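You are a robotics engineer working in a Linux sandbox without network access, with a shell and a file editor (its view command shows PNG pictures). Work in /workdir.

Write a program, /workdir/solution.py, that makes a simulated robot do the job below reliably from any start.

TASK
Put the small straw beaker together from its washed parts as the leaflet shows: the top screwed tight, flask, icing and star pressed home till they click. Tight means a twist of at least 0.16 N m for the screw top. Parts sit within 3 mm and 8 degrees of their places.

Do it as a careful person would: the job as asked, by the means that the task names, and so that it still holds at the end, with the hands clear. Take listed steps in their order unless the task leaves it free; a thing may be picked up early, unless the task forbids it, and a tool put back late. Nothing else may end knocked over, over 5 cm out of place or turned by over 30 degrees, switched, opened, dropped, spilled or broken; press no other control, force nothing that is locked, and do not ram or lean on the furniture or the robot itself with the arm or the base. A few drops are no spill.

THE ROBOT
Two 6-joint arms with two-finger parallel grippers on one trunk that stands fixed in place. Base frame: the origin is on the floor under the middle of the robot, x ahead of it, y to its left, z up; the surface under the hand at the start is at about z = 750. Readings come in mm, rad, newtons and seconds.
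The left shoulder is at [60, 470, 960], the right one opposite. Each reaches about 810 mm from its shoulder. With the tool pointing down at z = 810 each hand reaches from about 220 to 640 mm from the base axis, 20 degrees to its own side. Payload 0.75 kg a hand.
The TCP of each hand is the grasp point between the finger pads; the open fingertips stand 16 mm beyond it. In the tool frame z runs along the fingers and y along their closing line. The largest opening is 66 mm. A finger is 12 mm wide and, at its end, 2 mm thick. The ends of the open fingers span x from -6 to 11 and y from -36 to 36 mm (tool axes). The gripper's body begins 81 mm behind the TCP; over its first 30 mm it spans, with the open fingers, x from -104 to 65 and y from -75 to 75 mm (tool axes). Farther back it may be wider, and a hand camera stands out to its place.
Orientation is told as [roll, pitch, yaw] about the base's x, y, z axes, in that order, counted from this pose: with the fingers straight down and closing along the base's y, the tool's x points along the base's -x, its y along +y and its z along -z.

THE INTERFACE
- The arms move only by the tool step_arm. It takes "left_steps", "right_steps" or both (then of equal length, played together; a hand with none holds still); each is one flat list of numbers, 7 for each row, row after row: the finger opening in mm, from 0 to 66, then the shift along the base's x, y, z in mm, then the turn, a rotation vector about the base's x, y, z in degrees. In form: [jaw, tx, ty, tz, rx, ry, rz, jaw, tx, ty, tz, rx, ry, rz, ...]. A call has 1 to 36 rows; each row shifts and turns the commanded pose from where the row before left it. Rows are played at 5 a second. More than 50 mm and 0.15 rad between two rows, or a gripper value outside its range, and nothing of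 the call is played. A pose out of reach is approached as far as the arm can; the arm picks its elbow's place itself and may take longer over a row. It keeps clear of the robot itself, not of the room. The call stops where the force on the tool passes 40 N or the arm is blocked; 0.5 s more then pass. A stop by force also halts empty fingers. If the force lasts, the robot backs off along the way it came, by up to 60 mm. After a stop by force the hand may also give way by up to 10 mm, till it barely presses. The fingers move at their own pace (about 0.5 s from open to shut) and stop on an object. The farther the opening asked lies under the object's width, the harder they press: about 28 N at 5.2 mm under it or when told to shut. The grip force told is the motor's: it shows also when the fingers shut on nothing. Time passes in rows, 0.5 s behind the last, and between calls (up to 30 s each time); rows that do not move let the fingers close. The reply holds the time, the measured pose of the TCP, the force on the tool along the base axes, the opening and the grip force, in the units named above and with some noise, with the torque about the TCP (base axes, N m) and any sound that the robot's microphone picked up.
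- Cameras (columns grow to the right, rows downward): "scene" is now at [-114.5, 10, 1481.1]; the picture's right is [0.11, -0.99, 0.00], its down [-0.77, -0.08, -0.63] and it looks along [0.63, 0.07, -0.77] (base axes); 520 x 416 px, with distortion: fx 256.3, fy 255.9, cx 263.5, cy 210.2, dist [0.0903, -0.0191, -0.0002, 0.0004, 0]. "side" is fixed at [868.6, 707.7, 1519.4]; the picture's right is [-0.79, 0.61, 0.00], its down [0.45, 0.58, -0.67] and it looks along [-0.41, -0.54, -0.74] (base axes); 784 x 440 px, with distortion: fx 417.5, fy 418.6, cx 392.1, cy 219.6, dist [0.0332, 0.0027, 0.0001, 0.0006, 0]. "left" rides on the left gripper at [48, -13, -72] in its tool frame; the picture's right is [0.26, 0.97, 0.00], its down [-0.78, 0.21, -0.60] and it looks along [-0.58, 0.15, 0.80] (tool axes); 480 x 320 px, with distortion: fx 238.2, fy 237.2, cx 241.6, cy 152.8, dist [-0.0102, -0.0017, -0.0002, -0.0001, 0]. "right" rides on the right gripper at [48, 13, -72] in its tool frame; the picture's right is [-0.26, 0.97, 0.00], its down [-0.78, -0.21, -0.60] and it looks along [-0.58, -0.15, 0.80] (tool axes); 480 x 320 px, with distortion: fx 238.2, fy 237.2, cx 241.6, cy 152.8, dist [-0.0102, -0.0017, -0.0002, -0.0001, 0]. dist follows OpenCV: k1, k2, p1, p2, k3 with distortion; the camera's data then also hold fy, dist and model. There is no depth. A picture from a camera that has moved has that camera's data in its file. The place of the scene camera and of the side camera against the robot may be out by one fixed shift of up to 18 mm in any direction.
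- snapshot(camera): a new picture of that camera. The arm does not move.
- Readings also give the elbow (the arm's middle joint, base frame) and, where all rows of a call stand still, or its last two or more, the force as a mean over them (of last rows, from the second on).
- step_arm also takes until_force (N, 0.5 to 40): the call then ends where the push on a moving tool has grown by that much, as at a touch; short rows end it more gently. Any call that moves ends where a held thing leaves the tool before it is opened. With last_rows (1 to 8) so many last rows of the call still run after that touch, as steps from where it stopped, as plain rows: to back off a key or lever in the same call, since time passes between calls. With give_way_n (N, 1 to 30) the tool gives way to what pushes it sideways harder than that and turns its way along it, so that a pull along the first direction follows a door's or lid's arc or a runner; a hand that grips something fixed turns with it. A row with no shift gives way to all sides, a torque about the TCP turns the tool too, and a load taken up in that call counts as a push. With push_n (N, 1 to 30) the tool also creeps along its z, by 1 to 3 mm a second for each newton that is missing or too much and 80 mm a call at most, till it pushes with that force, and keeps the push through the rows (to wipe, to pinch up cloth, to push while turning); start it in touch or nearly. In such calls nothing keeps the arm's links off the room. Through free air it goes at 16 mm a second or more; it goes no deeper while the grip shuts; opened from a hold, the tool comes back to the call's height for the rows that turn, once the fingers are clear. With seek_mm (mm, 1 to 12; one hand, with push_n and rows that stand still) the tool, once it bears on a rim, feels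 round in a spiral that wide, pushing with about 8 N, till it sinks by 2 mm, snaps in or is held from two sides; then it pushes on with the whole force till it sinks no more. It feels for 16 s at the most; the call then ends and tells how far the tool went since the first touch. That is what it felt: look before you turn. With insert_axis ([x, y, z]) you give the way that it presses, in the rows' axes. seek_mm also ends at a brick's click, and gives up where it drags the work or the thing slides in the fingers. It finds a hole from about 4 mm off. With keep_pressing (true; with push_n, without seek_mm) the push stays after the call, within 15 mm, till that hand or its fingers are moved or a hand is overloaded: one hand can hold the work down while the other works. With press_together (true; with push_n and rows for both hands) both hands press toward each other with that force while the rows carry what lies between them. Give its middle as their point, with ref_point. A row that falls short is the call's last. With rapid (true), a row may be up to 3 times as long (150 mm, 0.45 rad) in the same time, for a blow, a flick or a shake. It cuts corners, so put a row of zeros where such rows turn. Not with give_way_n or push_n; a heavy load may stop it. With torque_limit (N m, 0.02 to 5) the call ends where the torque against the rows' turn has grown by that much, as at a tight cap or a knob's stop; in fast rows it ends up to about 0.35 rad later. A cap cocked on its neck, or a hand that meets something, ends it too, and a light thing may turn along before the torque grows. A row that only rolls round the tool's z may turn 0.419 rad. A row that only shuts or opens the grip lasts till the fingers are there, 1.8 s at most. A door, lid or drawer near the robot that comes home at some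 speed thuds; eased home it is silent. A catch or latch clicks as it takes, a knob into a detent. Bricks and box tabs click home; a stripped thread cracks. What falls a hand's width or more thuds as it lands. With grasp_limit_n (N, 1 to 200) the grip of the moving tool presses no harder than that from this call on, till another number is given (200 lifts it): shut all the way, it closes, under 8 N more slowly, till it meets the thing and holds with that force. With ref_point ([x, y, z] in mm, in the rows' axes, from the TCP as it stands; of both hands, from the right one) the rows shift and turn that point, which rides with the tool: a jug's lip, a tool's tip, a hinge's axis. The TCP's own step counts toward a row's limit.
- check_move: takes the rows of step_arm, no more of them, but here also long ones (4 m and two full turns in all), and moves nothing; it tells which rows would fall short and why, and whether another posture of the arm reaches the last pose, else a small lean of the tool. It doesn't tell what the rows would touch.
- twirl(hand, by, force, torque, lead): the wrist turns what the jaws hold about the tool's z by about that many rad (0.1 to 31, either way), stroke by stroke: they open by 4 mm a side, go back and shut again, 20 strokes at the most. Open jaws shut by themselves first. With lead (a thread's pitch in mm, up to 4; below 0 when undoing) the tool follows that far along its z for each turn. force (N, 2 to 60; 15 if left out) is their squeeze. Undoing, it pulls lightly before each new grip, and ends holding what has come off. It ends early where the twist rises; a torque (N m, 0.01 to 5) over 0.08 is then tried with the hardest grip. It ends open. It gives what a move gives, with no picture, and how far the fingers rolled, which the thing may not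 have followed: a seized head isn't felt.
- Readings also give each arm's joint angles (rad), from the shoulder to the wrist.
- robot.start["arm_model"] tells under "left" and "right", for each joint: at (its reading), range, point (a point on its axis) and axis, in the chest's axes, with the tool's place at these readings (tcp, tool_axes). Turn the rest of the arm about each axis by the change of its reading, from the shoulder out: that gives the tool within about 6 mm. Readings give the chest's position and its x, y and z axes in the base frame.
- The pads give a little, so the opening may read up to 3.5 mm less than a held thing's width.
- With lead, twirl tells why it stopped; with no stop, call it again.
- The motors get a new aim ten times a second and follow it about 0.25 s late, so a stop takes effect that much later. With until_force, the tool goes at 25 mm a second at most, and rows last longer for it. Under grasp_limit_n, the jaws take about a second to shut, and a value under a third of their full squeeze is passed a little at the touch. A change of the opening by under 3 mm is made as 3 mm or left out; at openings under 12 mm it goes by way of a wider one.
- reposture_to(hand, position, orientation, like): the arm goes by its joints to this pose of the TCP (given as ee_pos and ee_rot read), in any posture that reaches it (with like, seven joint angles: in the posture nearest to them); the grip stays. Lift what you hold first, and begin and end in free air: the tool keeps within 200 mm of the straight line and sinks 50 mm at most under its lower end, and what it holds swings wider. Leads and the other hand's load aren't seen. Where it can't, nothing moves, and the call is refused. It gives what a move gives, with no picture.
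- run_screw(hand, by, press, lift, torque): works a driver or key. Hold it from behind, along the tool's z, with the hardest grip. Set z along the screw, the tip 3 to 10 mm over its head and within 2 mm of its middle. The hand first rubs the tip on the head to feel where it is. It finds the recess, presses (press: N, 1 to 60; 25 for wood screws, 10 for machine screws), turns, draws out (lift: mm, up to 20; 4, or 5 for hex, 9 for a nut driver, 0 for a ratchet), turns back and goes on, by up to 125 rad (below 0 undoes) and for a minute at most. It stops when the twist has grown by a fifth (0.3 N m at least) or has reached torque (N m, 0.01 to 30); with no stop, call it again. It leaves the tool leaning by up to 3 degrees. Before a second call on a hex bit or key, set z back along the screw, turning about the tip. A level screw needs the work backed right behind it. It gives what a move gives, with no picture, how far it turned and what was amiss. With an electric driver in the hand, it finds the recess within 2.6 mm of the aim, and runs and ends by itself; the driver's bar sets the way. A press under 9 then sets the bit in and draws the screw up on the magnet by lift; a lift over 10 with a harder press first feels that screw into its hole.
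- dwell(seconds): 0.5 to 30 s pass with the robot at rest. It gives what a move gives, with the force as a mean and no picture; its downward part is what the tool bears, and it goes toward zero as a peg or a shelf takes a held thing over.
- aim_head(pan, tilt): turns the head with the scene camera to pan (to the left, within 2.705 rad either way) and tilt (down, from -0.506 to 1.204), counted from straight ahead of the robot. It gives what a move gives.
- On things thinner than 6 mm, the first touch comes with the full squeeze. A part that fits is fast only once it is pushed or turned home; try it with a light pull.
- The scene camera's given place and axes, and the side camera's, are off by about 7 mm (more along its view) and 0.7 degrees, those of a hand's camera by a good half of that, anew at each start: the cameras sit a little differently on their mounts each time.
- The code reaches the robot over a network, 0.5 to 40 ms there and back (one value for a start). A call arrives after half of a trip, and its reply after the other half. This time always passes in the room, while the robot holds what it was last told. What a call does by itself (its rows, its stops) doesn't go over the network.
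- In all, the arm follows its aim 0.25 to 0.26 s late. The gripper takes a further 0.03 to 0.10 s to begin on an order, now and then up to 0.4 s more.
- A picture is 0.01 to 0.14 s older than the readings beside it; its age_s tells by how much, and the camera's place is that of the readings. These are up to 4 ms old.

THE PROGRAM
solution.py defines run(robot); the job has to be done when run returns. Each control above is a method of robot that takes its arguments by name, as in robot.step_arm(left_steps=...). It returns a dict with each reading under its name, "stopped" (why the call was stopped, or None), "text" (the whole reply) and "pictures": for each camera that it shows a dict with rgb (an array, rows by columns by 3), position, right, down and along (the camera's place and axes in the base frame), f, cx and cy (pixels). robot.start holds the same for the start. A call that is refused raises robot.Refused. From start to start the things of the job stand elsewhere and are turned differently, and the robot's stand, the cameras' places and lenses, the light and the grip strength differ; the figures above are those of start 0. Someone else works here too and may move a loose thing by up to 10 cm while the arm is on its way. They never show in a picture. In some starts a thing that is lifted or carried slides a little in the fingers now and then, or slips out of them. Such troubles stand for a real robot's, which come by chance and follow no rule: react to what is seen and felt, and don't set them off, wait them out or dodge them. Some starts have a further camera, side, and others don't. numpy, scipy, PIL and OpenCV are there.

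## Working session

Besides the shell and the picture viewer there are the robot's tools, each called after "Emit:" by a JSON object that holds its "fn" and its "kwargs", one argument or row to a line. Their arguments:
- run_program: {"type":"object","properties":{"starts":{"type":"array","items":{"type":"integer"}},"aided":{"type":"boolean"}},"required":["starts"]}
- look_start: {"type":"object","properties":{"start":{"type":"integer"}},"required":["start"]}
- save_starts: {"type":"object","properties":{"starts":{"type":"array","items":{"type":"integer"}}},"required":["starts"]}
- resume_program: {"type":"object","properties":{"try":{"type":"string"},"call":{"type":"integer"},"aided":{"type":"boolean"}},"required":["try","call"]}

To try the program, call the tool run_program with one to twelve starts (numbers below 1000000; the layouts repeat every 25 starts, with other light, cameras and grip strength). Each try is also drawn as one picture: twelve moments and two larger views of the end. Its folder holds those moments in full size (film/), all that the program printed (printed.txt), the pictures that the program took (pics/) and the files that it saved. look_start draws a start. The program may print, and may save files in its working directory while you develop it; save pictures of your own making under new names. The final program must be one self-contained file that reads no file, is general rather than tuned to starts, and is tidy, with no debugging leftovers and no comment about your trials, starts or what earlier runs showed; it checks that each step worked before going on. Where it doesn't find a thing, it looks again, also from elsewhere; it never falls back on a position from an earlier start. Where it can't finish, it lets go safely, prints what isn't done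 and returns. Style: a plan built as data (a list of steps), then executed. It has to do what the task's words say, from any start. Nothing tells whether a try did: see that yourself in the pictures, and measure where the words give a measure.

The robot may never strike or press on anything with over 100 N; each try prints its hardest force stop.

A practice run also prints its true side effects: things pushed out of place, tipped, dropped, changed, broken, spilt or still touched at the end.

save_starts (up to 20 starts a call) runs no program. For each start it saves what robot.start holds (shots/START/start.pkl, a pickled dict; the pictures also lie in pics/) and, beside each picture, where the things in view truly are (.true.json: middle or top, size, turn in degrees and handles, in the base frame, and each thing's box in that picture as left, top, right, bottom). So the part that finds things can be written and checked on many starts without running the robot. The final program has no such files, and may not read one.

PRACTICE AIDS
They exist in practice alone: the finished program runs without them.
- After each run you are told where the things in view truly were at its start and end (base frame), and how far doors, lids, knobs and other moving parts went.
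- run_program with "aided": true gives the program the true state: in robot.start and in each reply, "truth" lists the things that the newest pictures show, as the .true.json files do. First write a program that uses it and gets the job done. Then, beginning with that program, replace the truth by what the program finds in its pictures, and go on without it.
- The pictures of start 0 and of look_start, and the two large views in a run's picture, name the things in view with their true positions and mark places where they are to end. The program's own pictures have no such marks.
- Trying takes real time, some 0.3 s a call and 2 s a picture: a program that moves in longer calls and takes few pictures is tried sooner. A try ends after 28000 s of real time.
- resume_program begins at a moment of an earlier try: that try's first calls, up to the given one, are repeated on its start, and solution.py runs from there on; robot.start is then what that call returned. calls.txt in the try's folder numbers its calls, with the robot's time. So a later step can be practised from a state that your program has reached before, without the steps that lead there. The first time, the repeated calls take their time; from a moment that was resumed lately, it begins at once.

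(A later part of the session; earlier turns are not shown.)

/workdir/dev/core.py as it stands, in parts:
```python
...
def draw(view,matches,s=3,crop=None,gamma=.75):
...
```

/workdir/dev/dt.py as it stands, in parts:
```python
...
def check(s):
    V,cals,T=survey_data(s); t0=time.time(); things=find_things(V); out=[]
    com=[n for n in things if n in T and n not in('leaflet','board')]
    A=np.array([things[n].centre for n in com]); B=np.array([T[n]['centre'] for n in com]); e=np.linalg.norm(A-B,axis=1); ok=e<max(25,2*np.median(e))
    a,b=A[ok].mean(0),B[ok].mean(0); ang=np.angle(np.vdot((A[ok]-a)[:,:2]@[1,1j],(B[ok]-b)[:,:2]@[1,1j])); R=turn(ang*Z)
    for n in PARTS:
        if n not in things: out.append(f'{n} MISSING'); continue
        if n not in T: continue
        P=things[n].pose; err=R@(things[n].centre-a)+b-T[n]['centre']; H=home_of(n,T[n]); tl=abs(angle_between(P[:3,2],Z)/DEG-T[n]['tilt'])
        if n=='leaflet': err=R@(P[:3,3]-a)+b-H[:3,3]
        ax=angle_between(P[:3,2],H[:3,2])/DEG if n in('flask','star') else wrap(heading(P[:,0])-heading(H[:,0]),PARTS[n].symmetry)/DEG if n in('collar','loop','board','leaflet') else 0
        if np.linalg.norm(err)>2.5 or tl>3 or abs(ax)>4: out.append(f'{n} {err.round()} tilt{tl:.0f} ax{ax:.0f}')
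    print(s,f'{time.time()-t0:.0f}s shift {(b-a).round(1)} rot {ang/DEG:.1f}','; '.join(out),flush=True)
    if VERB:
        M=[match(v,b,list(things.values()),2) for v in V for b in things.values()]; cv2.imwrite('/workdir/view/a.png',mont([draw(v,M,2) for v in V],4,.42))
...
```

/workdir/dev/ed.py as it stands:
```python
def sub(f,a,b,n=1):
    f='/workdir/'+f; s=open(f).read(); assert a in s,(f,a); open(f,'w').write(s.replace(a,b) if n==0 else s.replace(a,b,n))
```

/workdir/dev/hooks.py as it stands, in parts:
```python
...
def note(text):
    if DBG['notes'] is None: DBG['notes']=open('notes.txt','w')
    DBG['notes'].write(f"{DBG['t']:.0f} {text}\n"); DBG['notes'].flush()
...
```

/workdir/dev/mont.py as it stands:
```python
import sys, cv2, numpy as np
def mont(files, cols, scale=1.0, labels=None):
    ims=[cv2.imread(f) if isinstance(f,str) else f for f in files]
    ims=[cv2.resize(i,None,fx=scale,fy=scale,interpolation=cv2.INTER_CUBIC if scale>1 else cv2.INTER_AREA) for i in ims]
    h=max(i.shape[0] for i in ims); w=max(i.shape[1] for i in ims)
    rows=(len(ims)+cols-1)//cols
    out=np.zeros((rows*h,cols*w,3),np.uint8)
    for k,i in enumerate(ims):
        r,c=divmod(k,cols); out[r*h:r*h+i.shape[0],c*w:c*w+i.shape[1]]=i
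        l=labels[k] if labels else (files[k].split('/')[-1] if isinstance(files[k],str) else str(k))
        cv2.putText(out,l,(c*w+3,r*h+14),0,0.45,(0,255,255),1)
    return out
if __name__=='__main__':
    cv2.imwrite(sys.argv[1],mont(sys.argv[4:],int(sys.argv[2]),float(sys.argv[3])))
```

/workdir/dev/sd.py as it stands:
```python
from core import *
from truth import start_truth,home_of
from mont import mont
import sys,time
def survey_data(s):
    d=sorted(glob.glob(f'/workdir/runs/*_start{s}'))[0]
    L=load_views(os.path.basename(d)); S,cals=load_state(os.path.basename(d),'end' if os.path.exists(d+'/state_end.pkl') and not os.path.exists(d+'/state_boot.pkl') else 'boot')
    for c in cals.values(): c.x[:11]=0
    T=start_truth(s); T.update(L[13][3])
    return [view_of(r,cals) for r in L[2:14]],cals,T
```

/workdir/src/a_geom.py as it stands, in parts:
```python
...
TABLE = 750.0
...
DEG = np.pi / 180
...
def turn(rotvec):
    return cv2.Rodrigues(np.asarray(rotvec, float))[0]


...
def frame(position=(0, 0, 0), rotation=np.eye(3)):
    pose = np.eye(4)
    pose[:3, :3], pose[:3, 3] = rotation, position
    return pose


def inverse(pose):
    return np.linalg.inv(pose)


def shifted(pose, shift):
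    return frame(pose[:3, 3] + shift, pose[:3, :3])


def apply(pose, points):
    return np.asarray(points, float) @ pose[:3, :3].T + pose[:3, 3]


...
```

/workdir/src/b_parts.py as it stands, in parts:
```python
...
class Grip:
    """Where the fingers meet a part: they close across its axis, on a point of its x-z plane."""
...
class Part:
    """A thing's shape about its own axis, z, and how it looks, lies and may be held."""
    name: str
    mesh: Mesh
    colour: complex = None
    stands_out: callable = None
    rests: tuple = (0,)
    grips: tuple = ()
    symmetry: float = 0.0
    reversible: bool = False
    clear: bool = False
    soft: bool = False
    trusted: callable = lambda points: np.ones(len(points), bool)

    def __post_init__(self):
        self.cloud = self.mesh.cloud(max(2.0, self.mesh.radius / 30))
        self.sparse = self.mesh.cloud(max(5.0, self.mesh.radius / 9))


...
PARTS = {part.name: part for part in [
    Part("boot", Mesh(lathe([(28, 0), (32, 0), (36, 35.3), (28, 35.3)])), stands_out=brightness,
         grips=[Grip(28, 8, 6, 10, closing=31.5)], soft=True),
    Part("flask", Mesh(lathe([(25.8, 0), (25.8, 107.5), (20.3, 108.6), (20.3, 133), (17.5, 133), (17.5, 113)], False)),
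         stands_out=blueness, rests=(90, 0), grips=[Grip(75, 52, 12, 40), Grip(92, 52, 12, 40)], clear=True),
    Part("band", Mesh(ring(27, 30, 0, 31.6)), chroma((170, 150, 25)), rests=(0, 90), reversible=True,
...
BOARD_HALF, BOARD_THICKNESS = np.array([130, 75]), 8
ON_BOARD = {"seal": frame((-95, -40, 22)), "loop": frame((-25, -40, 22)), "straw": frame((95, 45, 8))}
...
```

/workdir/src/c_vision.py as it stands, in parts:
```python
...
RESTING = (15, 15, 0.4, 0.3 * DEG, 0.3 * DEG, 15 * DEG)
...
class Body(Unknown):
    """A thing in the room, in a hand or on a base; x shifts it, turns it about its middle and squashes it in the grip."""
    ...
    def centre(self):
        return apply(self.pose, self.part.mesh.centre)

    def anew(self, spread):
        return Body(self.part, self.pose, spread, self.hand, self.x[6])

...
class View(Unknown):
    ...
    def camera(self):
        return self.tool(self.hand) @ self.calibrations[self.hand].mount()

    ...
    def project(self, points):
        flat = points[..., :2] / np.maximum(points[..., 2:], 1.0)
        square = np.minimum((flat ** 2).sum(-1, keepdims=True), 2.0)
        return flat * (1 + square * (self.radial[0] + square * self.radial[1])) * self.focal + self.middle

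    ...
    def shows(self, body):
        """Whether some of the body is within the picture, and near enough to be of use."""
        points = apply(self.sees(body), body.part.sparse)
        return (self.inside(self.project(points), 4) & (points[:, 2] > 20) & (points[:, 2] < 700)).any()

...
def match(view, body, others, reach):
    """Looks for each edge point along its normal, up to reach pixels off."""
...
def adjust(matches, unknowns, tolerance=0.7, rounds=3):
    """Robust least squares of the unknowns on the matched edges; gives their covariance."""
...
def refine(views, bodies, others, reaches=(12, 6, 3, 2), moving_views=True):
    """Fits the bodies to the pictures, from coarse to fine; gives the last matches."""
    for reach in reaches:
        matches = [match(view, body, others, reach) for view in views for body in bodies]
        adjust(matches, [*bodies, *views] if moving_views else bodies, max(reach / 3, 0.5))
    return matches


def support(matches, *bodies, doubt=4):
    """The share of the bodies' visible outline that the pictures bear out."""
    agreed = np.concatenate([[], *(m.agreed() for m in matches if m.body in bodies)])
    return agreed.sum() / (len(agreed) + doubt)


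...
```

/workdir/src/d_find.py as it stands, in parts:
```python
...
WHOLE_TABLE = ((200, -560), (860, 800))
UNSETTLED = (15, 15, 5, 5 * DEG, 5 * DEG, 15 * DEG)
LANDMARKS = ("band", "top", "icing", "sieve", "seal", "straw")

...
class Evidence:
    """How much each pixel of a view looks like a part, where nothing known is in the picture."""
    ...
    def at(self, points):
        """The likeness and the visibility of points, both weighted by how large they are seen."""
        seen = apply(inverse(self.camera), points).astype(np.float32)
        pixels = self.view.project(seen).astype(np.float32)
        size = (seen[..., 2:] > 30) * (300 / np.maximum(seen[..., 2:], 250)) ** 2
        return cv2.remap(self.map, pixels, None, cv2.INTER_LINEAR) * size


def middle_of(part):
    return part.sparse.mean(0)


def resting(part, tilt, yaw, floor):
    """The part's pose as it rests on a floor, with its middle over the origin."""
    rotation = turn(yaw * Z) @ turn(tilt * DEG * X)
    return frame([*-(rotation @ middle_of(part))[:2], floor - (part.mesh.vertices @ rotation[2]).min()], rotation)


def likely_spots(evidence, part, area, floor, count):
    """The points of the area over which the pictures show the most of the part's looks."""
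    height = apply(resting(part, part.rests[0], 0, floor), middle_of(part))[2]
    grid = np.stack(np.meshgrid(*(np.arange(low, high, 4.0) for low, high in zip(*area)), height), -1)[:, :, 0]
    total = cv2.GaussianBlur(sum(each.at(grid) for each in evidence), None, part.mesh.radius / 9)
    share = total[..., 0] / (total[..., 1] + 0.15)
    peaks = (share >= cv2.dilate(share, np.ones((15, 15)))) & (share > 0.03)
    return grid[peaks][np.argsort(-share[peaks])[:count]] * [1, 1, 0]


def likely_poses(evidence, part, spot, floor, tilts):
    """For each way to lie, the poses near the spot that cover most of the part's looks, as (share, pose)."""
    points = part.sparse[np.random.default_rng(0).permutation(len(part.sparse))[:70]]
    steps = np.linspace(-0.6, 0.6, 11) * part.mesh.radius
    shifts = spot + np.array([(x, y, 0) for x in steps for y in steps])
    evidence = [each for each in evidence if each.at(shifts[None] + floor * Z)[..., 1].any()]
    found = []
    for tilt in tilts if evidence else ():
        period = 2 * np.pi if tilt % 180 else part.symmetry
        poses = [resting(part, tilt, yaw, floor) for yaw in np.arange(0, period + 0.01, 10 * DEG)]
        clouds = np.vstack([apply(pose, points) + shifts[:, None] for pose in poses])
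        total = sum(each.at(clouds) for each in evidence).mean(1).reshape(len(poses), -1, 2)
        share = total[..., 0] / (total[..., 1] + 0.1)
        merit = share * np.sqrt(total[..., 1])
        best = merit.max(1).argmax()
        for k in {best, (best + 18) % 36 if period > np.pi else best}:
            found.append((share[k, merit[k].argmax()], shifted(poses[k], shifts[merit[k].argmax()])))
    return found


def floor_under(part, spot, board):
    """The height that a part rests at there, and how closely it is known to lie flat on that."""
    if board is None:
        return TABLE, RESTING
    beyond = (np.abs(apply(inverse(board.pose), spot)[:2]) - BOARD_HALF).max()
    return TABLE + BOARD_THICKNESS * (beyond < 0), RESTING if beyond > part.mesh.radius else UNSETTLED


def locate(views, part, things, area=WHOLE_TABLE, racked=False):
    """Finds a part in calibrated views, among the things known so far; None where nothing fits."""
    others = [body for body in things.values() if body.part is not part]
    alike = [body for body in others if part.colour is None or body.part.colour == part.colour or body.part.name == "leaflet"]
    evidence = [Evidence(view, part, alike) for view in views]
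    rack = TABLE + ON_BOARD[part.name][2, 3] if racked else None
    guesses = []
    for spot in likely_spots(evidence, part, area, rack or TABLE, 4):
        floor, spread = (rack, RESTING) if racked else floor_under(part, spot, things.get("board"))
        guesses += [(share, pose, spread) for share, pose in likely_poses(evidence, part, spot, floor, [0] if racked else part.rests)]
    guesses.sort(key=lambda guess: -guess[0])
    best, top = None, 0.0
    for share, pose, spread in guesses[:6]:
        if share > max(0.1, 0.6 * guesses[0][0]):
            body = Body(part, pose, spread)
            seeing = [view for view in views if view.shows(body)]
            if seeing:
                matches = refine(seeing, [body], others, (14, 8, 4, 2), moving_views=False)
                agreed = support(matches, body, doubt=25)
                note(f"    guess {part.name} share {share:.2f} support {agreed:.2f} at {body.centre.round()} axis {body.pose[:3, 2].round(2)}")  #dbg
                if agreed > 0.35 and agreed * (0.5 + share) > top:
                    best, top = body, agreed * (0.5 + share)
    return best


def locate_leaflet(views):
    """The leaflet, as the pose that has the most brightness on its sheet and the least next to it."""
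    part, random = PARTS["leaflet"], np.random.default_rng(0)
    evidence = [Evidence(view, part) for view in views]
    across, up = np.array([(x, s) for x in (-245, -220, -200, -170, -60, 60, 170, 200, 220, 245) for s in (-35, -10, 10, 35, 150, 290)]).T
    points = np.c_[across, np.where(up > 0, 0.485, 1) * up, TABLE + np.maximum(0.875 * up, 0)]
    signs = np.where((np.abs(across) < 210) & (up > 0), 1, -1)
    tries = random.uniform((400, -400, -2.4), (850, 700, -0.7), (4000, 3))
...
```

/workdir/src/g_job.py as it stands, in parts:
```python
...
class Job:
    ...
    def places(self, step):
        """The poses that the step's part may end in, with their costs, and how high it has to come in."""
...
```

View /workdir/view/a.png

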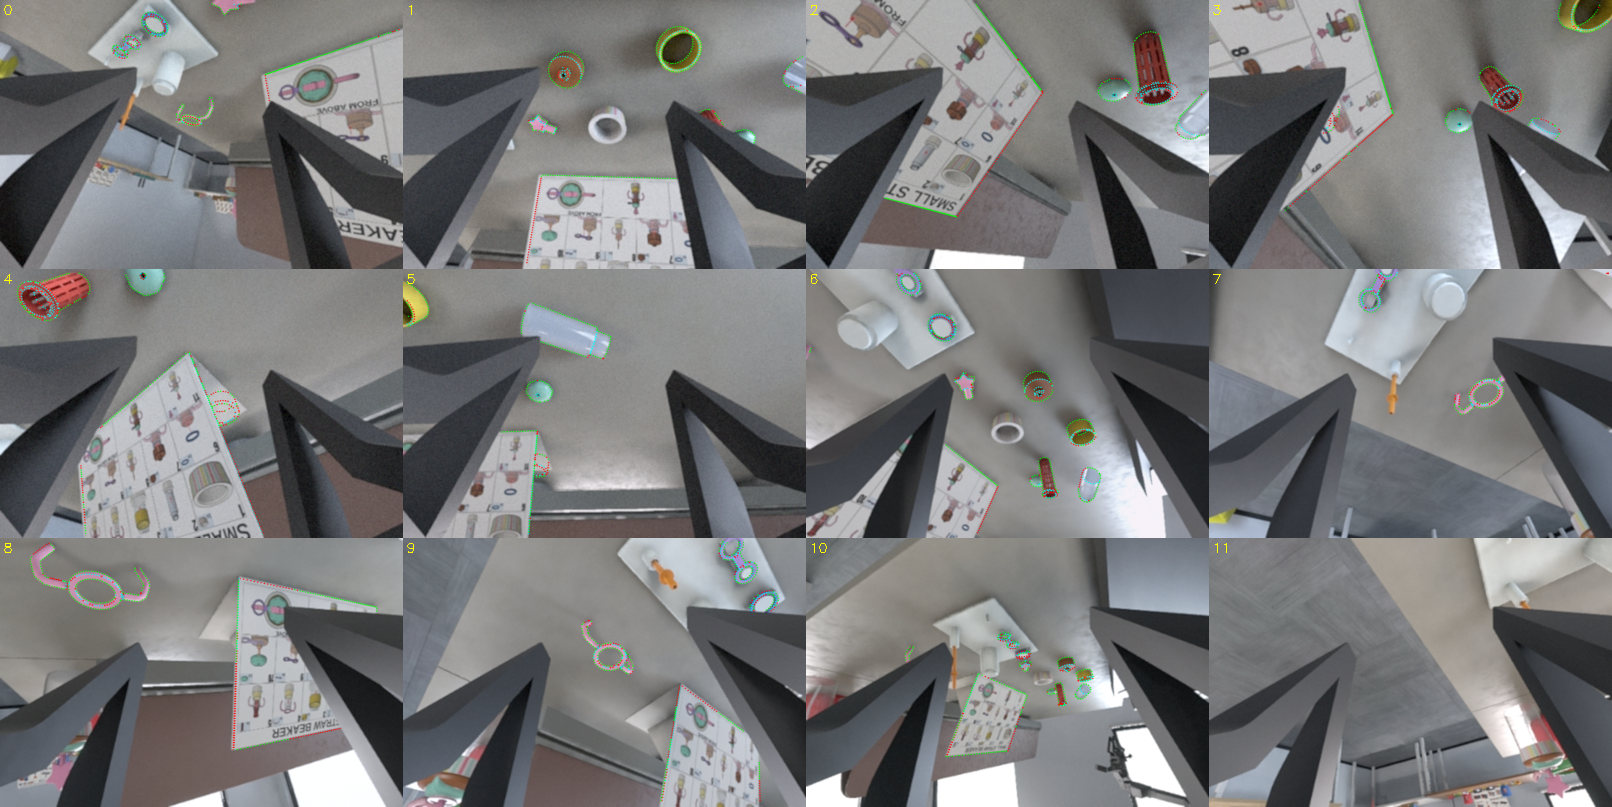

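```bash
cd /workdir; cat > dev/e1.py <<'EOF'
import re
s=open('/workdir/src/d_find.py').read()
head=s[:s.index('def likely_spots')]
poses=s[s.index('def likely_poses'):s.index('def floor_under')]
new=head+'''def likely_spots(evidence, part, area, floor, count):
    """The points of the area over which the pictures show the most of the part's looks."""
    height = apply(resting(part, part.rests[0], 0, floor), [0, 0, part.rim[1]] if part.rim else middle_of(part))[2]
    grid = np.stack(np.meshgrid(*(np.arange(low, high, 4.0) for low, high in zip(*area)), height), -1)[:, :, 0]
    total = sum(each.at(grid) for each in evidence)
    if part.rim:
        off = np.hypot(*np.mgrid[-14:15, -14:15]) * 4 - part.rim[0]
        narrow, wide = (np.exp(-(off / width) ** 2) for width in (4, 12))
        share = cv2.filter2D(total[..., 0] / (total[..., 1] + 0.15), -1, narrow / narrow.sum() - 0.9 * wide / wide.sum())
    else:
        total = cv2.GaussianBlur(total, None, part.mesh.radius / 9)
        share = total[..., 0] / (total[..., 1] + 0.15)
    peaks = (share >= cv2.dilate(share, np.ones((15, 15)))) & (share > 0.02)
    return grid[peaks][np.argsort(-share[peaks])[:count]] * [1, 1, 0]


'''+poses+'''def floor_under(part, spot, board):
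    """The height that a part rests at there, and how closely it is known to lie flat on that."""
    if board is None:
        return TABLE, RESTING
    beyond = (np.abs(apply(inverse(board.pose), spot)[:2]) - BOARD_HALF).max()
    return TABLE + BOARD_THICKNESS * (beyond < 0), RESTING if beyond > part.mesh.radius + 15 else UNSETTLED


def fitted(views, body, others):
    """Fits the body from a rough guess; gives the share of its outline that is borne out."""
    seeing = [view for view in views if view.shows(body)]
    return support(refine(seeing, [body], others, (14, 8, 4, 2), moving_views=False), body, doubt=20) if seeing else 0


def locate(views, part, things, area=WHOLE_TABLE):
    """Finds a part that lies loose, among the things known so far; None where nothing fits."""
    others = [body for body in things.values() if body.part is not part]
    masked = [body for body in others if part.colour is None or not (body.part.clear or body.part.name == "board")]
    evidence = [Evidence(view, part, masked) for view in views]
    best, top = None, 0.0
    for spot in likely_spots(evidence, part, area, TABLE, 5):
        floor, spread = floor_under(part, spot, things.get("board"))
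        guesses = sorted(likely_poses(evidence, part, spot, floor, part.rests), key=lambda guess: -guess[0])
        for share, pose in guesses[:4]:
            if share > max(0.1, 0.7 * guesses[0][0]):
                body = Body(part, pose, spread)
                agreed = fitted(views, body, others)
                note(f"    guess {part.name} share {share:.2f} support {agreed:.2f} at {body.centre.round()} axis {body.pose[:3, 2].round(2)}")  #dbg
                if agreed > max(top, 0.42):
                    best, top = body, agreed
        if top > 0.6:
            break
    return best


def sweep(terms, low, high):
    """The pose on the table, with x, y and yaw within bounds, that best suits the terms: (evidence, points, weights)."""
    random = np.random.default_rng(0)
    tries = random.uniform(low, high, (20000, 3))
    for spread in (20, 10, 4, 0):
        merit = 0
        for evidence, points, weights in terms:
            flat = (points[:, :2] @ [1, 1j]) * np.exp(1j * tries[:, 2:]) + tries[:, :2] @ [[1], [1j]]
            placed = np.dstack([flat.real, flat.imag, 0 * flat.real + points[:, 2] + TABLE])
            total = sum(each.at(placed) for each in evidence)
            merit = merit + ((total[..., 0] - 0.2 * total[..., 1]) / (total[..., 1] + 0.2)) @ weights
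        best = tries[np.argsort(-merit)[:40]]
        tries = np.repeat(best, 50, 0) + spread * random.normal(size=(2000, 3)) * [1, 1, 0.006]
    return frame([*best[0, :2], TABLE], turn(best[0, 2] * Z))


def locate_board(views, racked, area=WHOLE_TABLE):
    """The board, as a bright oblong with the colours of the racked parts in their places."""
    part = PARTS["board"]
    edge = np.array([(x, y) for x in (-1, -0.4, 0.4, 1) for y in (-1, 0, 1) if abs(x) == 1 or y])
    points = np.vstack([np.c_[edge * (BOARD_HALF + out), np.full(len(edge), height)] for out, height in ((-14, 8), (16, 0))])
    terms = [([Evidence(view, part) for view in views], points, np.repeat([1, -1], len(edge)))]
    for name in racked:
        cloud = apply(ON_BOARD[name], PARTS[name].sparse)
        cloud = np.random.default_rng(0).permutation(cloud[cloud[:, 2] > 55 * (name == "straw")])[:8]
        terms.append(([Evidence(view, PARTS[name]) for view in views], cloud, np.ones(len(cloud))))
    body = Body(part, sweep(terms, (*area[0], -np.pi), (*area[1], np.pi)))
    agreed = fitted(views, body, [])
    note(f"    board {body.centre} {agreed:.2f}")  #dbg
    return body if agreed > 0.35 else None


def locate_leaflet(views, things):
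    """The leaflet, as the pose that has the most brightness on its sheet and the least next to it."""
    part = PARTS["leaflet"]
    across, up = np.array([(x, s) for x in (-235, -190, -60, 60, 190, 235) for s in (-25, 20, 150, 280)]).T
    points = np.c_[across, np.where(up > 0, 0.485, 1) * up, np.maximum(0.875 * up, 0)]
    terms = [([Evidence(view, part, things.values()) for view in views], points, np.where((np.abs(across) < 210) & (up > 0), 1, -1))]
    body = Body(part, sweep(terms, (400, -400, -2.4), (850, 700, -0.7)))
    agreed = fitted(views, body, list(things.values()))
    note(f"    leaflet {body.centre} {agreed:.2f}")  #dbg
    return body if agreed > 0.3 else None


def rough_calibration(views):
    """Finds the round, coloured parts in each view alone and brings the arms to agree on where they stand."""
    matches, bodies = [], []
    for part in (PARTS[name] for name in LANDMARKS):
        floor = TABLE + ON_BOARD.get(part.name, np.eye(4))[2, 3]
        sightings = []
        for view in views:
            evidence = [Evidence(view, part)]
            for spot in likely_spots(evidence, part, WHOLE_TABLE, floor, 2):
                for _, pose in likely_poses(evidence, part, spot, floor, [0]):
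                    body = Body(part, pose, (20, 20, 8, 3 * DEG, 3 * DEG, 1e-3))
                    found = refine([view], [body], [], (10, 5, 2), moving_views=False)
                    if support(found, body, doubt=12) > 0.45:
                        sightings.append((pose[:3, 3] * [1, 1, 0], found[0]))
        if sightings:
            groups = [{id(m.view): (spot, m) for spot, m in sightings[::-1] if np.linalg.norm(spot - middle) < 55}.values()
                      for middle, _ in sightings]
            spots, group = zip(*max(groups, key=lambda group: sum(m.agreed().sum() for _, m in group)))
            bodies.append(Body(part, shifted(resting(part, 0, 0, floor), np.mean(spots, 0)), (30, 30, *RESTING[2:5], 1e-3)))
            matches += [replace(m, body=bodies[-1]) for m in group]
            note(f"  landmark {part.name} {len(group)} of {len(sightings)} {[views.index(m.view) for m in group]}")  #dbg
    matches += [match(view, finger, [], 3) for view in views for finger in view.fingers]
    for tolerance in (30, 10, 4, 1.5):
        adjust(matches, [*views[0].calibrations.values(), *bodies], tolerance)
    calibrate(views, bodies, (10, 5, 3))


def calibrate(views, bodies, reaches, others=()):
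    """Fits the arms' calibrations and the bodies to all views together."""
    for reach in reaches:
        matches = [match(view, body, [*bodies, *others], reach) for view in views for body in bodies if view.shows(body)]
        matches += [match(view, finger, [], 3) for view in views for finger in view.fingers]
        adjust(matches, [*views[0].calibrations.values(), *bodies, *views], max(reach / 3, 0.5))
    return matches


def find_things(views):
    """Everything that the views show on the table; calibrates the arms on the way."""
    rough_calibration(views)
    things = {}

    def add(name, body):
        if body:
            things[name] = body

    add("board", locate_board(views, ON_BOARD))
    add("leaflet", locate_leaflet(views, things))
    for name, rack in ON_BOARD.items() if "board" in things else ():
        body = Body(PARTS[name], things["board"].pose @ rack, RACKED)
        add(name, fitted(views, body, list(things.values())) > 0.25 and body)
    for names in (("band", "top", "icing", "sieve"), ("collar", "star", "flask", "boot", *ON_BOARD)):
        for name in names:
            add(name, things.get(name) or locate(views, PARTS[name], things))
        bodies = [body for name, body in things.items() if name != "leaflet"]
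        matches = calibrate(views, bodies, (6, 3, 2), [body for body in things.values() if body not in bodies])
    note("survey " + " ".join(f"{name} {support(matches, body):.2f}" for name, body in things.items()))  #dbg
    return things
'''
new=new.replace('''LANDMARKS = ("band", "top", "icing", "sieve", "seal", "straw")''','''RACKED = (3, 3, 0.5, DEG, DEG, 3 * DEG)
LANDMARKS = ("band", "top", "icing", "sieve", "seal")''')
open('/workdir/src/d_find.py','w').write(new)
from ed import sub
sub('src/b_parts.py','''    soft: bool = False
''','''    soft: bool = False
    rim: tuple = None
''')
sub('src/b_parts.py','''grips=[Grip(28, 8, 6, 10, closing=31.5)], soft=True),''','''grips=[Grip(28, 8, 6, 10, closing=31.5)], soft=True, rim=(32, 35.3)),''')
sub('dev/dt.py',"or abs(ax)>4:","or abs(ax)>(30 if n=='flask' else 4):")
sub('dev/dt.py',"if np.linalg.norm(err)>2.5 or","if np.linalg.norm(err)>(8 if n=='leaflet' else 2.5) or")
EOF
cd dev; python e1.py; cd ..; cat > dev/all.sh <<'EOF'
#!/bin/bash
cd /workdir; a=(); b=(); i=0; for s in "$@"; do if ((i%2)); then b+=($s); else a+=($s); fi; i=$((i+1)); done
python dev/dt.py ${a[@]} > /tmp/a.txt 2>&1 & python dev/dt.py ${b[@]} > /tmp/b.txt 2>&1; wait; cat /tmp/a.txt /tmp/b.txt | sort -s -n -k1,1
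EOF
chmod +x dev/all.sh; dev/all.sh $(seq 101 114)
```

```text
101 27s shift [-0.4 -0.8  0.1] rot 0.2 flask [ 2.  4. -0.] tilt0 ax12; board [ 3. -0.  0.] tilt2 ax-1
102 26s shift [-6.2 -3.1 -0.5] rot -0.2 collar [ 1. -1.  2.] tilt1 ax0
103 28s shift [-3.2 -0.8 -0.1] rot 0.0 boot MISSING
104 23s shift [-7.8 -2.4  0.1] rot -0.1 flask [-0.  3. -0.] tilt0 ax11; straw [ 1. -3. -1.] tilt0 ax0
105 28s shift [-5.4 -0.4 -0.3] rot 0.1 collar [ 0. -2.  2.] tilt0 ax0
106 30s shift [-10.7  -5.2  -0.2] rot -0.4 
107 27s shift [-2.4 -0.1  0.3] rot 0.0 
108 29s shift [-4.1  0.6 -0.1] rot 0.5 boot MISSING; flask [-5.  5. -1.] tilt0 ax8; collar [ 0. -2.  2.] tilt0 ax-1; straw [ 1. -2. -0.] tilt0 ax0; icing [ 3.  1. -0.] tilt0 ax0
109 27s shift [-3.2  0.4 -0.1] rot 0.4 star MISSING
110 26s shift [ 1.  -3.5 -0. ] rot -0.5 
111 25s shift [ 1.9 -2.3 -0.1] rot -0.1 straw [ 0. -3. -1.] tilt0 ax0
112 23s shift [-2.1 -2.2  0.2] rot 0.0 sieve [-0.  3. -0.] tilt0 ax0; icing [ 1.  3. -0.] tilt0 ax0
113 26s shift [-1.7 -0.9 -0.1] rot -0.0 star [ 2. -2.  0.] tilt0 ax0
114 25s shift [-5.5  0.4 -0.5] rot -0.1 collar [-1. -2.  2.] tilt0 ax1; leaflet [ 9.  6. -0.] tilt1 ax3
```

```bash
cd /workdir; python dev/dt.py 109 -v | grep -E "star|survey"; cp view/a.png view/b.png; python dev/dt.py 108 -v | grep -E "boot|survey|flask"; cp view/a.png view/c.png;  python dev/dt.py 103 -v | grep -E "boot|survey"
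```

```text
    guess star share 0.41 support 0.32 at [ 585. -320.  762.] axis [ 0.99 -0.09 -0.1 ]
    guess star share 0.35 support 0.19 at [ 579. -320.  760.] axis [-1.    0.01 -0.07]
    guess star share 0.16 support 0.08 at [753. 278. 757.] axis [ 0.96 -0.26 -0.05]
    guess star share 0.14 support 0.07 at [775. 291. 757.] axis [-0.9   0.43 -0.05]
survey board 0.77 leaflet 0.00 seal 0.83 loop 0.83 straw 0.87 band 0.90 top 0.88 icing 0.88 sieve 0.91 collar 0.83 flask 0.84 boot 0.82
109 24s shift [-3.2  0.4 -0.1] rot 0.4 star MISSING
    guess flask share 0.60 support 0.39 at [346. 580. 776.] axis [-0.64  0.77  0.  ]
    guess flask share 0.60 support 0.60 at [349. 589. 775.] axis [ 0.82 -0.58 -0.  ]
    guess flask share 0.49 support 0.28 at [331. 604. 817.] axis [-0. -0.  1.]
    guess boot share 0.45 support 0.30 at [528. 179. 768.] axis [-0.  0.  1.]
    guess boot share 0.78 support 0.26 at [765.  67. 768.] axis [ 0. -0.  1.]
    guess boot share 0.47 support 0.36 at [813. 177. 768.] axis [0. 0. 1.]
    guess boot share 0.69 support 0.24 at [223. 766. 768.] axis [0. 0. 1.]
    guess boot share 0.24 support 0.23 at [225. -88. 768.] axis [ 0. -0.  1.]
survey board 0.82 leaflet 0.00 seal 0.83 loop 0.77 straw 0.91 band 0.89 top 0.93 icing 0.87 sieve 0.92 collar 0.96 star 0.84 flask 0.64
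108 26s shift [-4.1  0.6 -0.1] rot 0.5 boot MISSING; flask [-5.  5. -1.] tilt0 ax8; collar [ 0. -2.  2.] tilt0 ax-1; straw [ 1. -2. -0.] tilt0 ax0; icing [ 3.  1. -0.] tilt0 ax0
    guess boot share 0.40 support 0.19 at [489. 255. 768.] axis [-0. -0.  1.]
    guess boot share 0.63 support 0.21 at [220. 671. 768.] axis [ 0. -0.  1.]
    guess boot share 0.50 support 0.23 at [833.  45. 768.] axis [ 0. -0.  1.]
    guess boot share 0.71 support 0.40 at [790. 423. 768.] axis [0. 0. 1.]
    guess boot share 0.33 support 0.18 at [463. 782. 768.] axis [-0. -0.  1.]
survey board 0.83 leaflet 0.00 seal 0.87 loop 0.86 straw 0.86 band 0.95 top 0.84 icing 0.92 sieve 0.93 collar 0.79 star 0.87 flask 0.93
103 29s shift [-3.2 -0.8 -0.1] rot 0.0 boot MISSING
```

View /workdir/view/b.png

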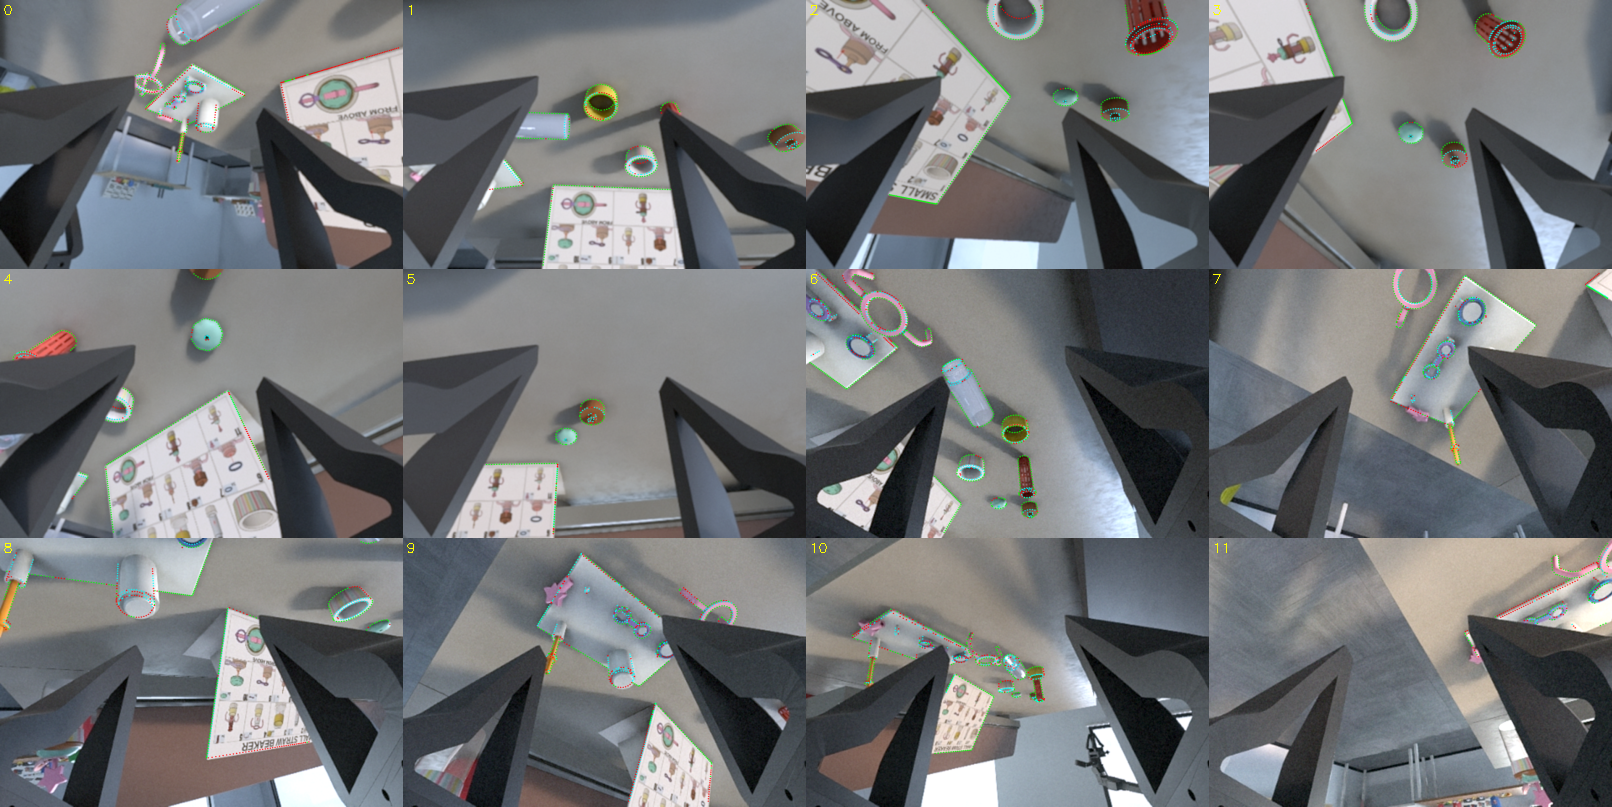

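```bash
cd /workdir; cat > dev/e1.py <<'EOF'
from ed import sub
s=open('/workdir/src/d_find.py').read()
a=s.index('def floor_under'); b=s.index('def fitted')
s=s[:a]+'''def floors_under(part, spot, board):
    """The heights that a part may rest at there, and how closely it is known to lie flat on them."""
    beyond = (np.abs(apply(inverse(board.pose), spot)[:2]) - BOARD_HALF).max() if board else np.inf
    if beyond > part.mesh.radius + 15:
        return [TABLE], RESTING
    return [TABLE] * bool(beyond > -25) + [TABLE + BOARD_THICKNESS] * bool(beyond < 25), UNSETTLED


'''+s[b:]
a=s.index('    best, top = None, 0.0\n    for spot in likely_spots'); b=s.index('def sweep')
s=s[:a]+'''    tried = [(0.0, 0.0, None)]

    def attempt(share, pose, spread):
        body = Body(part, pose, spread)
        tried.append((fitted(views, body, others), share, body))
        tried.sort(key=lambda entry: -entry[0])
        note(f"    guess {part.name} share {share:.2f} support {[e[0] for e in tried if e[2] is body][0]:.2f} at {body.centre.round()} axis {body.pose[:3, 2].round(2)}")  #dbg

    for spot in likely_spots(evidence, part, area, TABLE, 5):
        floors, spread = floors_under(part, spot, things.get("board"))
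        guesses = sorted((guess for floor in floors for guess in likely_poses(evidence, part, spot, floor, part.rests)),
                         key=lambda guess: -guess[0])
        for share, pose in guesses[:5]:
            if share > max(0.1, 0.7 * guesses[0][0]):
                attempt(share, pose, spread)
        if tried[0][0] > 0.6:
            return tried[0][2]
    random = np.random.default_rng(0)
    for _ in range(24):
        agreed, share, body = tried[0]
        if 0.2 < agreed < 0.6:
            rotation, centre = turn(random.normal() * 0.4 * Z), body.centre
            attempt(share, frame(centre - rotation @ centre + random.normal(size=3) * [5, 5, 0], rotation) @ body.home, body.spread[:6])
    return tried[0][2] if tried[0][0] > 0.45 else None


'''+s[b:]
open('/workdir/src/d_find.py','w').write(s)
sub('src/d_find.py','steps = np.linspace(-0.6, 0.6, 11) * part.mesh.radius','steps = [0] if part.rim else np.linspace(-0.6, 0.6, 11) * part.mesh.radius')
EOF
cd dev; python e1.py; cd ..; dev/all.sh $(seq 101 114)
```

```text
101 32s shift [-0.2 -0.8  0.1] rot 0.2 flask [ 2.  4. -0.] tilt0 ax12; board [ 3. -0.  0.] tilt2 ax-1
102 33s shift [-6.2 -3.  -0.5] rot -0.2 collar [ 1. -1.  2.] tilt1 ax0
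103 29s shift [-3.1 -0.7 -0.2] rot -0.0 
104 24s shift [-7.7 -2.3  0.1] rot -0.1 flask [-0.  3. -0.] tilt0 ax11; straw [ 1. -3. -1.] tilt0 ax0
105 29s shift [-5.3 -0.3 -0.3] rot 0.1 collar [ 0. -2.  2.] tilt0 ax0
106 38s shift [-10.7  -5.3  -0.2] rot -0.4 
107 27s shift [-2.3 -0.   0.3] rot 0.0 
108 32s shift [-4.1  0.9 -0.2] rot 0.5 flask [-5.  5. -1.] tilt0 ax8; collar [ 0. -2.  2.] tilt0 ax-1; icing [ 2.  1. -0.] tilt0 ax0
109 36s shift [-3.2  0.4 -0.1] rot 0.4 star MISSING
110 26s shift [ 1.1 -3.5 -0. ] rot -0.6 
111 28s shift [ 2.  -2.2 -0.1] rot -0.1 straw [ 0. -3. -1.] tilt0 ax0
112 26s shift [-2.1 -2.2  0.2] rot 0.0 sieve [-0.  3. -0.] tilt0 ax0; icing [ 1.  2. -0.] tilt0 ax0
113 27s shift [-1.7 -0.9 -0.1] rot -0.0 star [ 2. -2.  0.] tilt0 ax0
114 28s shift [-5.5  0.4 -0.5] rot -0.1 collar [-1. -2.  2.] tilt0 ax1; leaflet [ 9.  6. -0.] tilt1 ax3
```

```bash
cd /workdir; python dev/dt.py 109 -v | grep -E "star|survey" | head -20; cat > dev/t1.py <<'EOF'
from sd import *
V,cals,T=survey_data(109); print(T['star'])
ims=[]
for k in (7,9,10):
    v=V[k]; p=v.project(apply(inverse(v.camera()),T['star']['centre'])); ims.append(draw(v,[],6,(p[0],p[1],80,70)))
cv2.imwrite('/workdir/view/a.png',np.hstack(ims))
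EOF
rm view/a.png; python dev/t1.py
```

```text
    guess star share 0.44 support 0.36 at [ 585. -320.  762.] axis [ 0.99 -0.09 -0.09]
    guess star share 0.41 support 0.32 at [ 585. -320.  762.] axis [ 0.99 -0.09 -0.1 ]
    guess star share 0.39 support 0.22 at [ 577. -315.  763.] axis [-1.    0.04 -0.  ]
    guess star share 0.35 support 0.19 at [ 579. -320.  760.] axis [-1.    0.01 -0.07]
    guess star share 0.16 support 0.08 at [753. 278. 757.] axis [ 0.96 -0.26 -0.05]
    guess star share 0.14 support 0.07 at [775. 291. 757.] axis [-0.9   0.43 -0.05]
    guess star share 0.44 support 0.36 at [ 585. -320.  763.] axis [ 0.99 -0.1  -0.09]
    guess star share 0.44 support 0.34 at [ 585. -320.  763.] axis [ 0.99 -0.11 -0.08]
    guess star share 0.44 support 0.34 at [ 585. -320.  763.] axis [ 0.99 -0.11 -0.08]
    guess star share 0.44 support 0.18 at [ 584. -319.  762.] axis [ 0.72 -0.69 -0.07]
    guess star share 0.44 support 0.30 at [ 585. -320.  762.] axis [ 0.99 -0.1  -0.09]
    guess star share 0.44 support 0.36 at [ 586. -320.  763.] axis [ 0.99 -0.1  -0.08]
    guess star share 0.44 support 0.28 at [ 586. -318.  762.] axis [ 0.99  0.07 -0.09]
    guess star share 0.44 support 0.37 at [ 585. -320.  763.] axis [ 0.99 -0.1  -0.08]
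    guess star share 0.44 support 0.32 at [ 585. -320.  763.] axis [ 0.99 -0.1  -0.08]
    guess star share 0.44 support 0.33 at [ 584. -320.  763.] axis [ 0.99 -0.12 -0.08]
    guess star share 0.44 support 0.27 at [ 583. -317.  763.] axis [ 0.95 -0.31 -0.07]
    guess star share 0.44 support 0.30 at [ 585. -320.  762.] axis [ 0.99 -0.1  -0.09]
    guess star share 0.44 support 0.22 at [ 586. -317.  762.] axis [ 0.87  0.49 -0.04]
    guess star share 0.44 support 0.33 at [ 585. -320.  763.] axis [ 0.99 -0.11 -0.07]
{'name': 'small star cap', 'centre': [584.0, -317.0, 765.0], 'size': [40.0, 15.0, 58.0], 'yaw': 84.0, 'tilt': 95, 'foot_top_z': [747.0, 782.0]}
```

View /workdir/view/a.png

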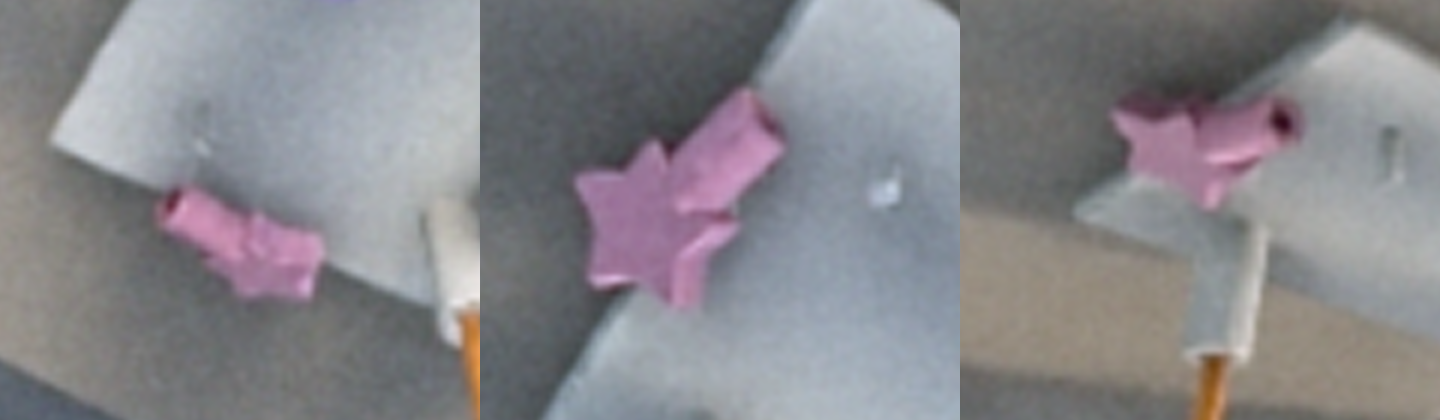

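```bash
cd /workdir; cat > dev/e1.py <<'EOF'
from ed import sub
sub('src/d_find.py','UNSETTLED = (15, 15, 5, 5 * DEG, 5 * DEG, 15 * DEG)','UNSETTLED = (15, 15, 5, 12 * DEG, 12 * DEG, 15 * DEG)')
sub('src/d_find.py','''            rotation, centre = turn(random.normal() * 0.4 * Z), body.centre
            attempt(share, frame(centre - rotation @ centre + random.normal(size=3) * [5, 5, 0], rotation) @ body.home, body.spread[:6])''','''            jolted = body.anew(UNSETTLED)
            jolted.x[:6] = random.normal(size=6) * [3, 3, 3, 0.25, 0.25, 0.25]
            attempt(share, jolted.pose, UNSETTLED)''')
EOF
cd dev; python e1.py; cd ..; python dev/dt.py 109 -v | grep -E "star|survey|^109" | head -30; cat dev/fitshape.py; ls runs/033_start0 runs/034_start0
```

```text
    guess star share 0.44 support 0.46 at [ 585. -320.  763.] axis [ 0.99 -0.09 -0.11]
    guess star share 0.41 support 0.38 at [ 585. -320.  762.] axis [ 0.99 -0.08 -0.13]
    guess star share 0.39 support 0.21 at [ 576. -317.  764.] axis [-1.   -0.07  0.02]
    guess star share 0.35 support 0.18 at [ 580. -319.  761.] axis [-1.   -0.   -0.06]
    guess star share 0.16 support 0.08 at [753. 278. 757.] axis [ 0.96 -0.26 -0.05]
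    guess star share 0.14 support 0.07 at [775. 291. 757.] axis [-0.9   0.43 -0.05]
    guess star share 0.44 support 0.41 at [ 585. -320.  764.] axis [ 1.   -0.07 -0.07]
    guess star share 0.44 support 0.38 at [ 584. -320.  762.] axis [ 0.99 -0.09 -0.11]
    guess star share 0.44 support 0.46 at [ 585. -320.  763.] axis [ 1.   -0.09 -0.04]
    guess star share 0.44 support 0.44 at [ 585. -320.  763.] axis [ 0.99 -0.08 -0.08]
    guess star share 0.44 support 0.41 at [ 585. -320.  763.] axis [ 0.99 -0.08 -0.11]
    guess star share 0.44 support 0.46 at [ 585. -320.  764.] axis [ 0.99 -0.07 -0.08]
    guess star share 0.44 support 0.42 at [ 585. -320.  763.] axis [ 1.   -0.05 -0.05]
    guess star share 0.44 support 0.39 at [ 587. -319.  762.] axis [ 0.98 -0.02 -0.2 ]
    guess star share 0.44 support 0.43 at [ 585. -320.  763.] axis [ 0.99 -0.08 -0.11]
    guess star share 0.44 support 0.44 at [ 585. -320.  763.] axis [ 0.99 -0.09 -0.05]
    guess star share 0.44 support 0.46 at [ 585. -320.  764.] axis [ 0.99 -0.08 -0.09]
    guess star share 0.44 support 0.29 at [ 585. -318.  762.] axis [ 0.98 -0.   -0.2 ]
    guess star share 0.44 support 0.44 at [ 585. -320.  764.] axis [ 1.   -0.07 -0.06]
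    guess star share 0.44 support 0.42 at [ 585. -320.  763.] axis [ 0.99 -0.08 -0.07]
    guess star share 0.44 support 0.40 at [ 585. -319.  763.] axis [ 1.   -0.06 -0.06]
    guess star share 0.44 support 0.44 at [ 585. -320.  763.] axis [ 0.99 -0.08 -0.09]
    guess star share 0.44 support 0.40 at [ 586. -319.  761.] axis [ 0.98 -0.04 -0.19]
    guess star share 0.44 support 0.45 at [ 585. -320.  764.] axis [ 0.99 -0.08 -0.06]
    guess star share 0.44 support 0.40 at [ 585. -320.  764.] axis [ 1.   -0.07 -0.05]
    guess star share 0.44 support 0.41 at [ 585. -320.  764.] axis [ 0.99 -0.06 -0.14]
    guess star share 0.44 support 0.43 at [ 585. -320.  763.] axis [ 0.99 -0.09 -0.07]
    guess star share 0.44 support 0.38 at [ 585. -320.  763.] axis [ 1.   -0.08 -0.06]
    guess star share 0.44 support 0.40 at [ 585. -319.  763.] axis [ 0.99 -0.03 -0.16]
    guess star share 0.44 support 0.45 at [ 585. -320.  764.] axis [ 0.99 -0.07 -0.1 ]
from core import *
from mont import mont
from scipy.optimize import least_squares
import shapes,time,json,sys
NAMES=dict(boot='boot',band='band',collar='collar',sieve='sieve',seal='seal',straw='straw',loop='loop',flask='flask',top='screw top',icing='icing',star='star')
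def T(truth,n): return [t for t in truth if NAMES[n] in t['name']][0]
def home_of(n,t):
    c=np.array(t['centre']); yaw=t['yaw']*DEG; R=turn(yaw*Z)
    if n=='flask': R=R@turn(np.pi/2*Y); return frame(c-67*R[:,2],R)
    if n=='star': R=R@turn(t['tilt']*DEG*X); return frame(c-29*R[:,2],R)
    if n=='loop': return frame([*(c-25*R[:,0])[:2],772],R)
    if n=='collar': return frame([c[0],c[1],809],R)
    return frame([c[0],c[1],t['foot_top_z'][0]],R)
def bary(m):
    mesh=m.body.part.mesh; a=mesh.vertices[mesh.edges[:,0]]; d=mesh.vertices[mesh.edges[:,1]]-a
    t=np.clip(((m.points[:,None]-a)*d).sum(2)/((d*d).sum(1)+1e-9),0,1); k=np.linalg.norm(a+t[:,:,None]*d-m.points[:,None],axis=2).argmin(1)
    return mesh.edges[k],t[np.arange(len(k)),k][:,None]
if __name__=='__main__':
    cals={h:Calibration(h) for h in HANDS}
    V=views_of(pickle.load(open('runs/005_start0/log.pkl','rb')),cals)
    truth=json.load(open('shots/0/pics/000_side.true.json')) if 0 else V[-1].truth
    P={n:np.array(shapes.SH[n][0],float) for n in NAMES}; P0={n:P[n].copy() for n in P}
    parts={n:Part(n,shapes.SH[n][1](P[n]),COL.get(n),clear=n=='flask',stands_out=bluer if n=='flask' else brighter) for n in NAMES}
    B={}
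    for n in NAMES:
        sp=[.4,.4,.05,1e-5,1e-5,1e-5]
        if n in('icing',): sp[5]=.5
        if n in('loop',): sp=[2,2,.3,1e-5,1e-5,.01]
        if n=='collar': sp=[.5,.5,2,.02,.02,.02]
        if n=='star': sp=[1,1,1,.03,.03,.03]
        if n=='straw': sp=[.5,.5,.1,.01,.01,1e-5]
        if n=='flask': sp=[.4,.4,.1,1e-5,1e-5,.01]
        B[n]=Body(parts[n],home_of(n,T(truth,n)),sp)
    def rematch(R):
        M=[]
        for v in V:
            near=[b for b in B.values() if v.sees(b)[2,3]>20 and v.inside(v.project(apply(v.sees(b),b.part.mesh.centre)),-40)]
            M+=[match(v,b,near,R) for b in near if np.linalg.norm(v.sees(b)[:3,3])<330]+[match(v,f,[],min(R,3)) for f in v.fingers]
        return [m for m in M if len(m.points)]
    for h in HANDS: t0=time.time(); calibrate_mount([v for v in V if v.hand==h][0]); print(cals[h].x[11:],time.time()-t0)
    U=[*cals.values(),*B.values(),*V]
    for k,R in enumerate((20,14,8,5,4,3,3,3,2,2,2)):
        t0=time.time(); M=rematch(R); t1=time.time(); adjust(M,U,max(R/3,.5)); t2=time.time()
        print(R,len(M),np.median(np.abs(np.concatenate([m.misses() for m in M]))),round(t1-t0,1),round(t2-t1,1))
        if k<2: continue
        for n in NAMES:
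            Mn=[m for m in M if m.body is B[n]]; By=[bary(m) for m in Mn]
            def res(p):
                parts[n].mesh=shapes.SH[n][1](p); W=parts[n].mesh.vertices; r=[]
                for m,(e,t) in zip(Mn,By):
                    m.points=W[e[:,0]]*(1-t)+W[e[:,1]]*t; r.append(m.misses()*np.sqrt(m.weights))
                return np.r_[np.concatenate(r),(p-P0[n])*np.where((P0[n]==17.5)&(n=='icing'),30,.15)]
            P[n]=least_squares(res,P[n],loss='cauchy',f_scale=max(R/4,.5),max_nfev=4).x; res(P[n])
    for n in NAMES: print(n,P[n],B[n].x[:3],np.degrees(B[n].x[3:]))
    for h in HANDS: c=cals[h]; print(h,c.x[:3],np.degrees(c.x[3:11]),c.x[11:14],np.degrees(c.x[14:]))
    print(np.std([v.x[:3] for v in V],0),np.degrees(np.std([v.x[3:] for v in V],0)))
    for v in V: print(v.tag,v.x[:3],np.degrees(v.x[3:]))
    M=rematch(2); ims=[]
    for v in V:
        n=[k for k in NAMES if v.tag.startswith(NAMES[k])][0]; c=v.project(apply(v.sees(B[n]),parts[n].mesh.centre))
        ims.append(draw(v,M,2 if n in('flask','collar') else 3,(c[0],c[1],*((270,240) if n in('flask','collar') else (180,160)))))
    pickle.dump((ims,[v.tag for v in V]),open('view/fit.pkl','wb'))
    cv2.imwrite('view/a.png',mont([ims[i] for i in (0,1,3,4,5,7,8,10,11,13,14,15)],4)); cv2.imwrite('view/b.png',mont([ims[i] for i in (16,17,18,19,20,21,22,23,24,25,26,27)],4))
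runs/033_start0:
calls.txt
film
film.png
joints.pkl
m001_0_icing.jpg
m002_0_icing.jpg
m005_0_icing.jpg
m005_1_icing.jpg
m005_2_icing.jpg
m006_in.jpg
m008_0_icing.jpg
m008_1_icing.jpg
m009_0_star.jpg
m010_0_star.jpg
m013_0_star.jpg
m013_1_star.jpg
m013_2_star.jpg
m014_in.jpg
m016_0_star.jpg
m016_1_star.jpg
notes.txt
pics
printed.txt
solution.py
state_end.pkl
state_icing.pkl
state_star.pkl
views.pkl

runs/034_start0:
calls.txt
film
film.png
joints.pkl
m001_0_icing.jpg
m002_0_icing.jpg
m005_0_icing.jpg
m005_1_icing.jpg
m005_2_icing.jpg
m006_in.jpg
m008_0_icing.jpg
m008_1_icing.jpg
notes.txt
pics
printed.txt
solution.py
state_end.pkl
state_icing.pkl
views.pkl
```

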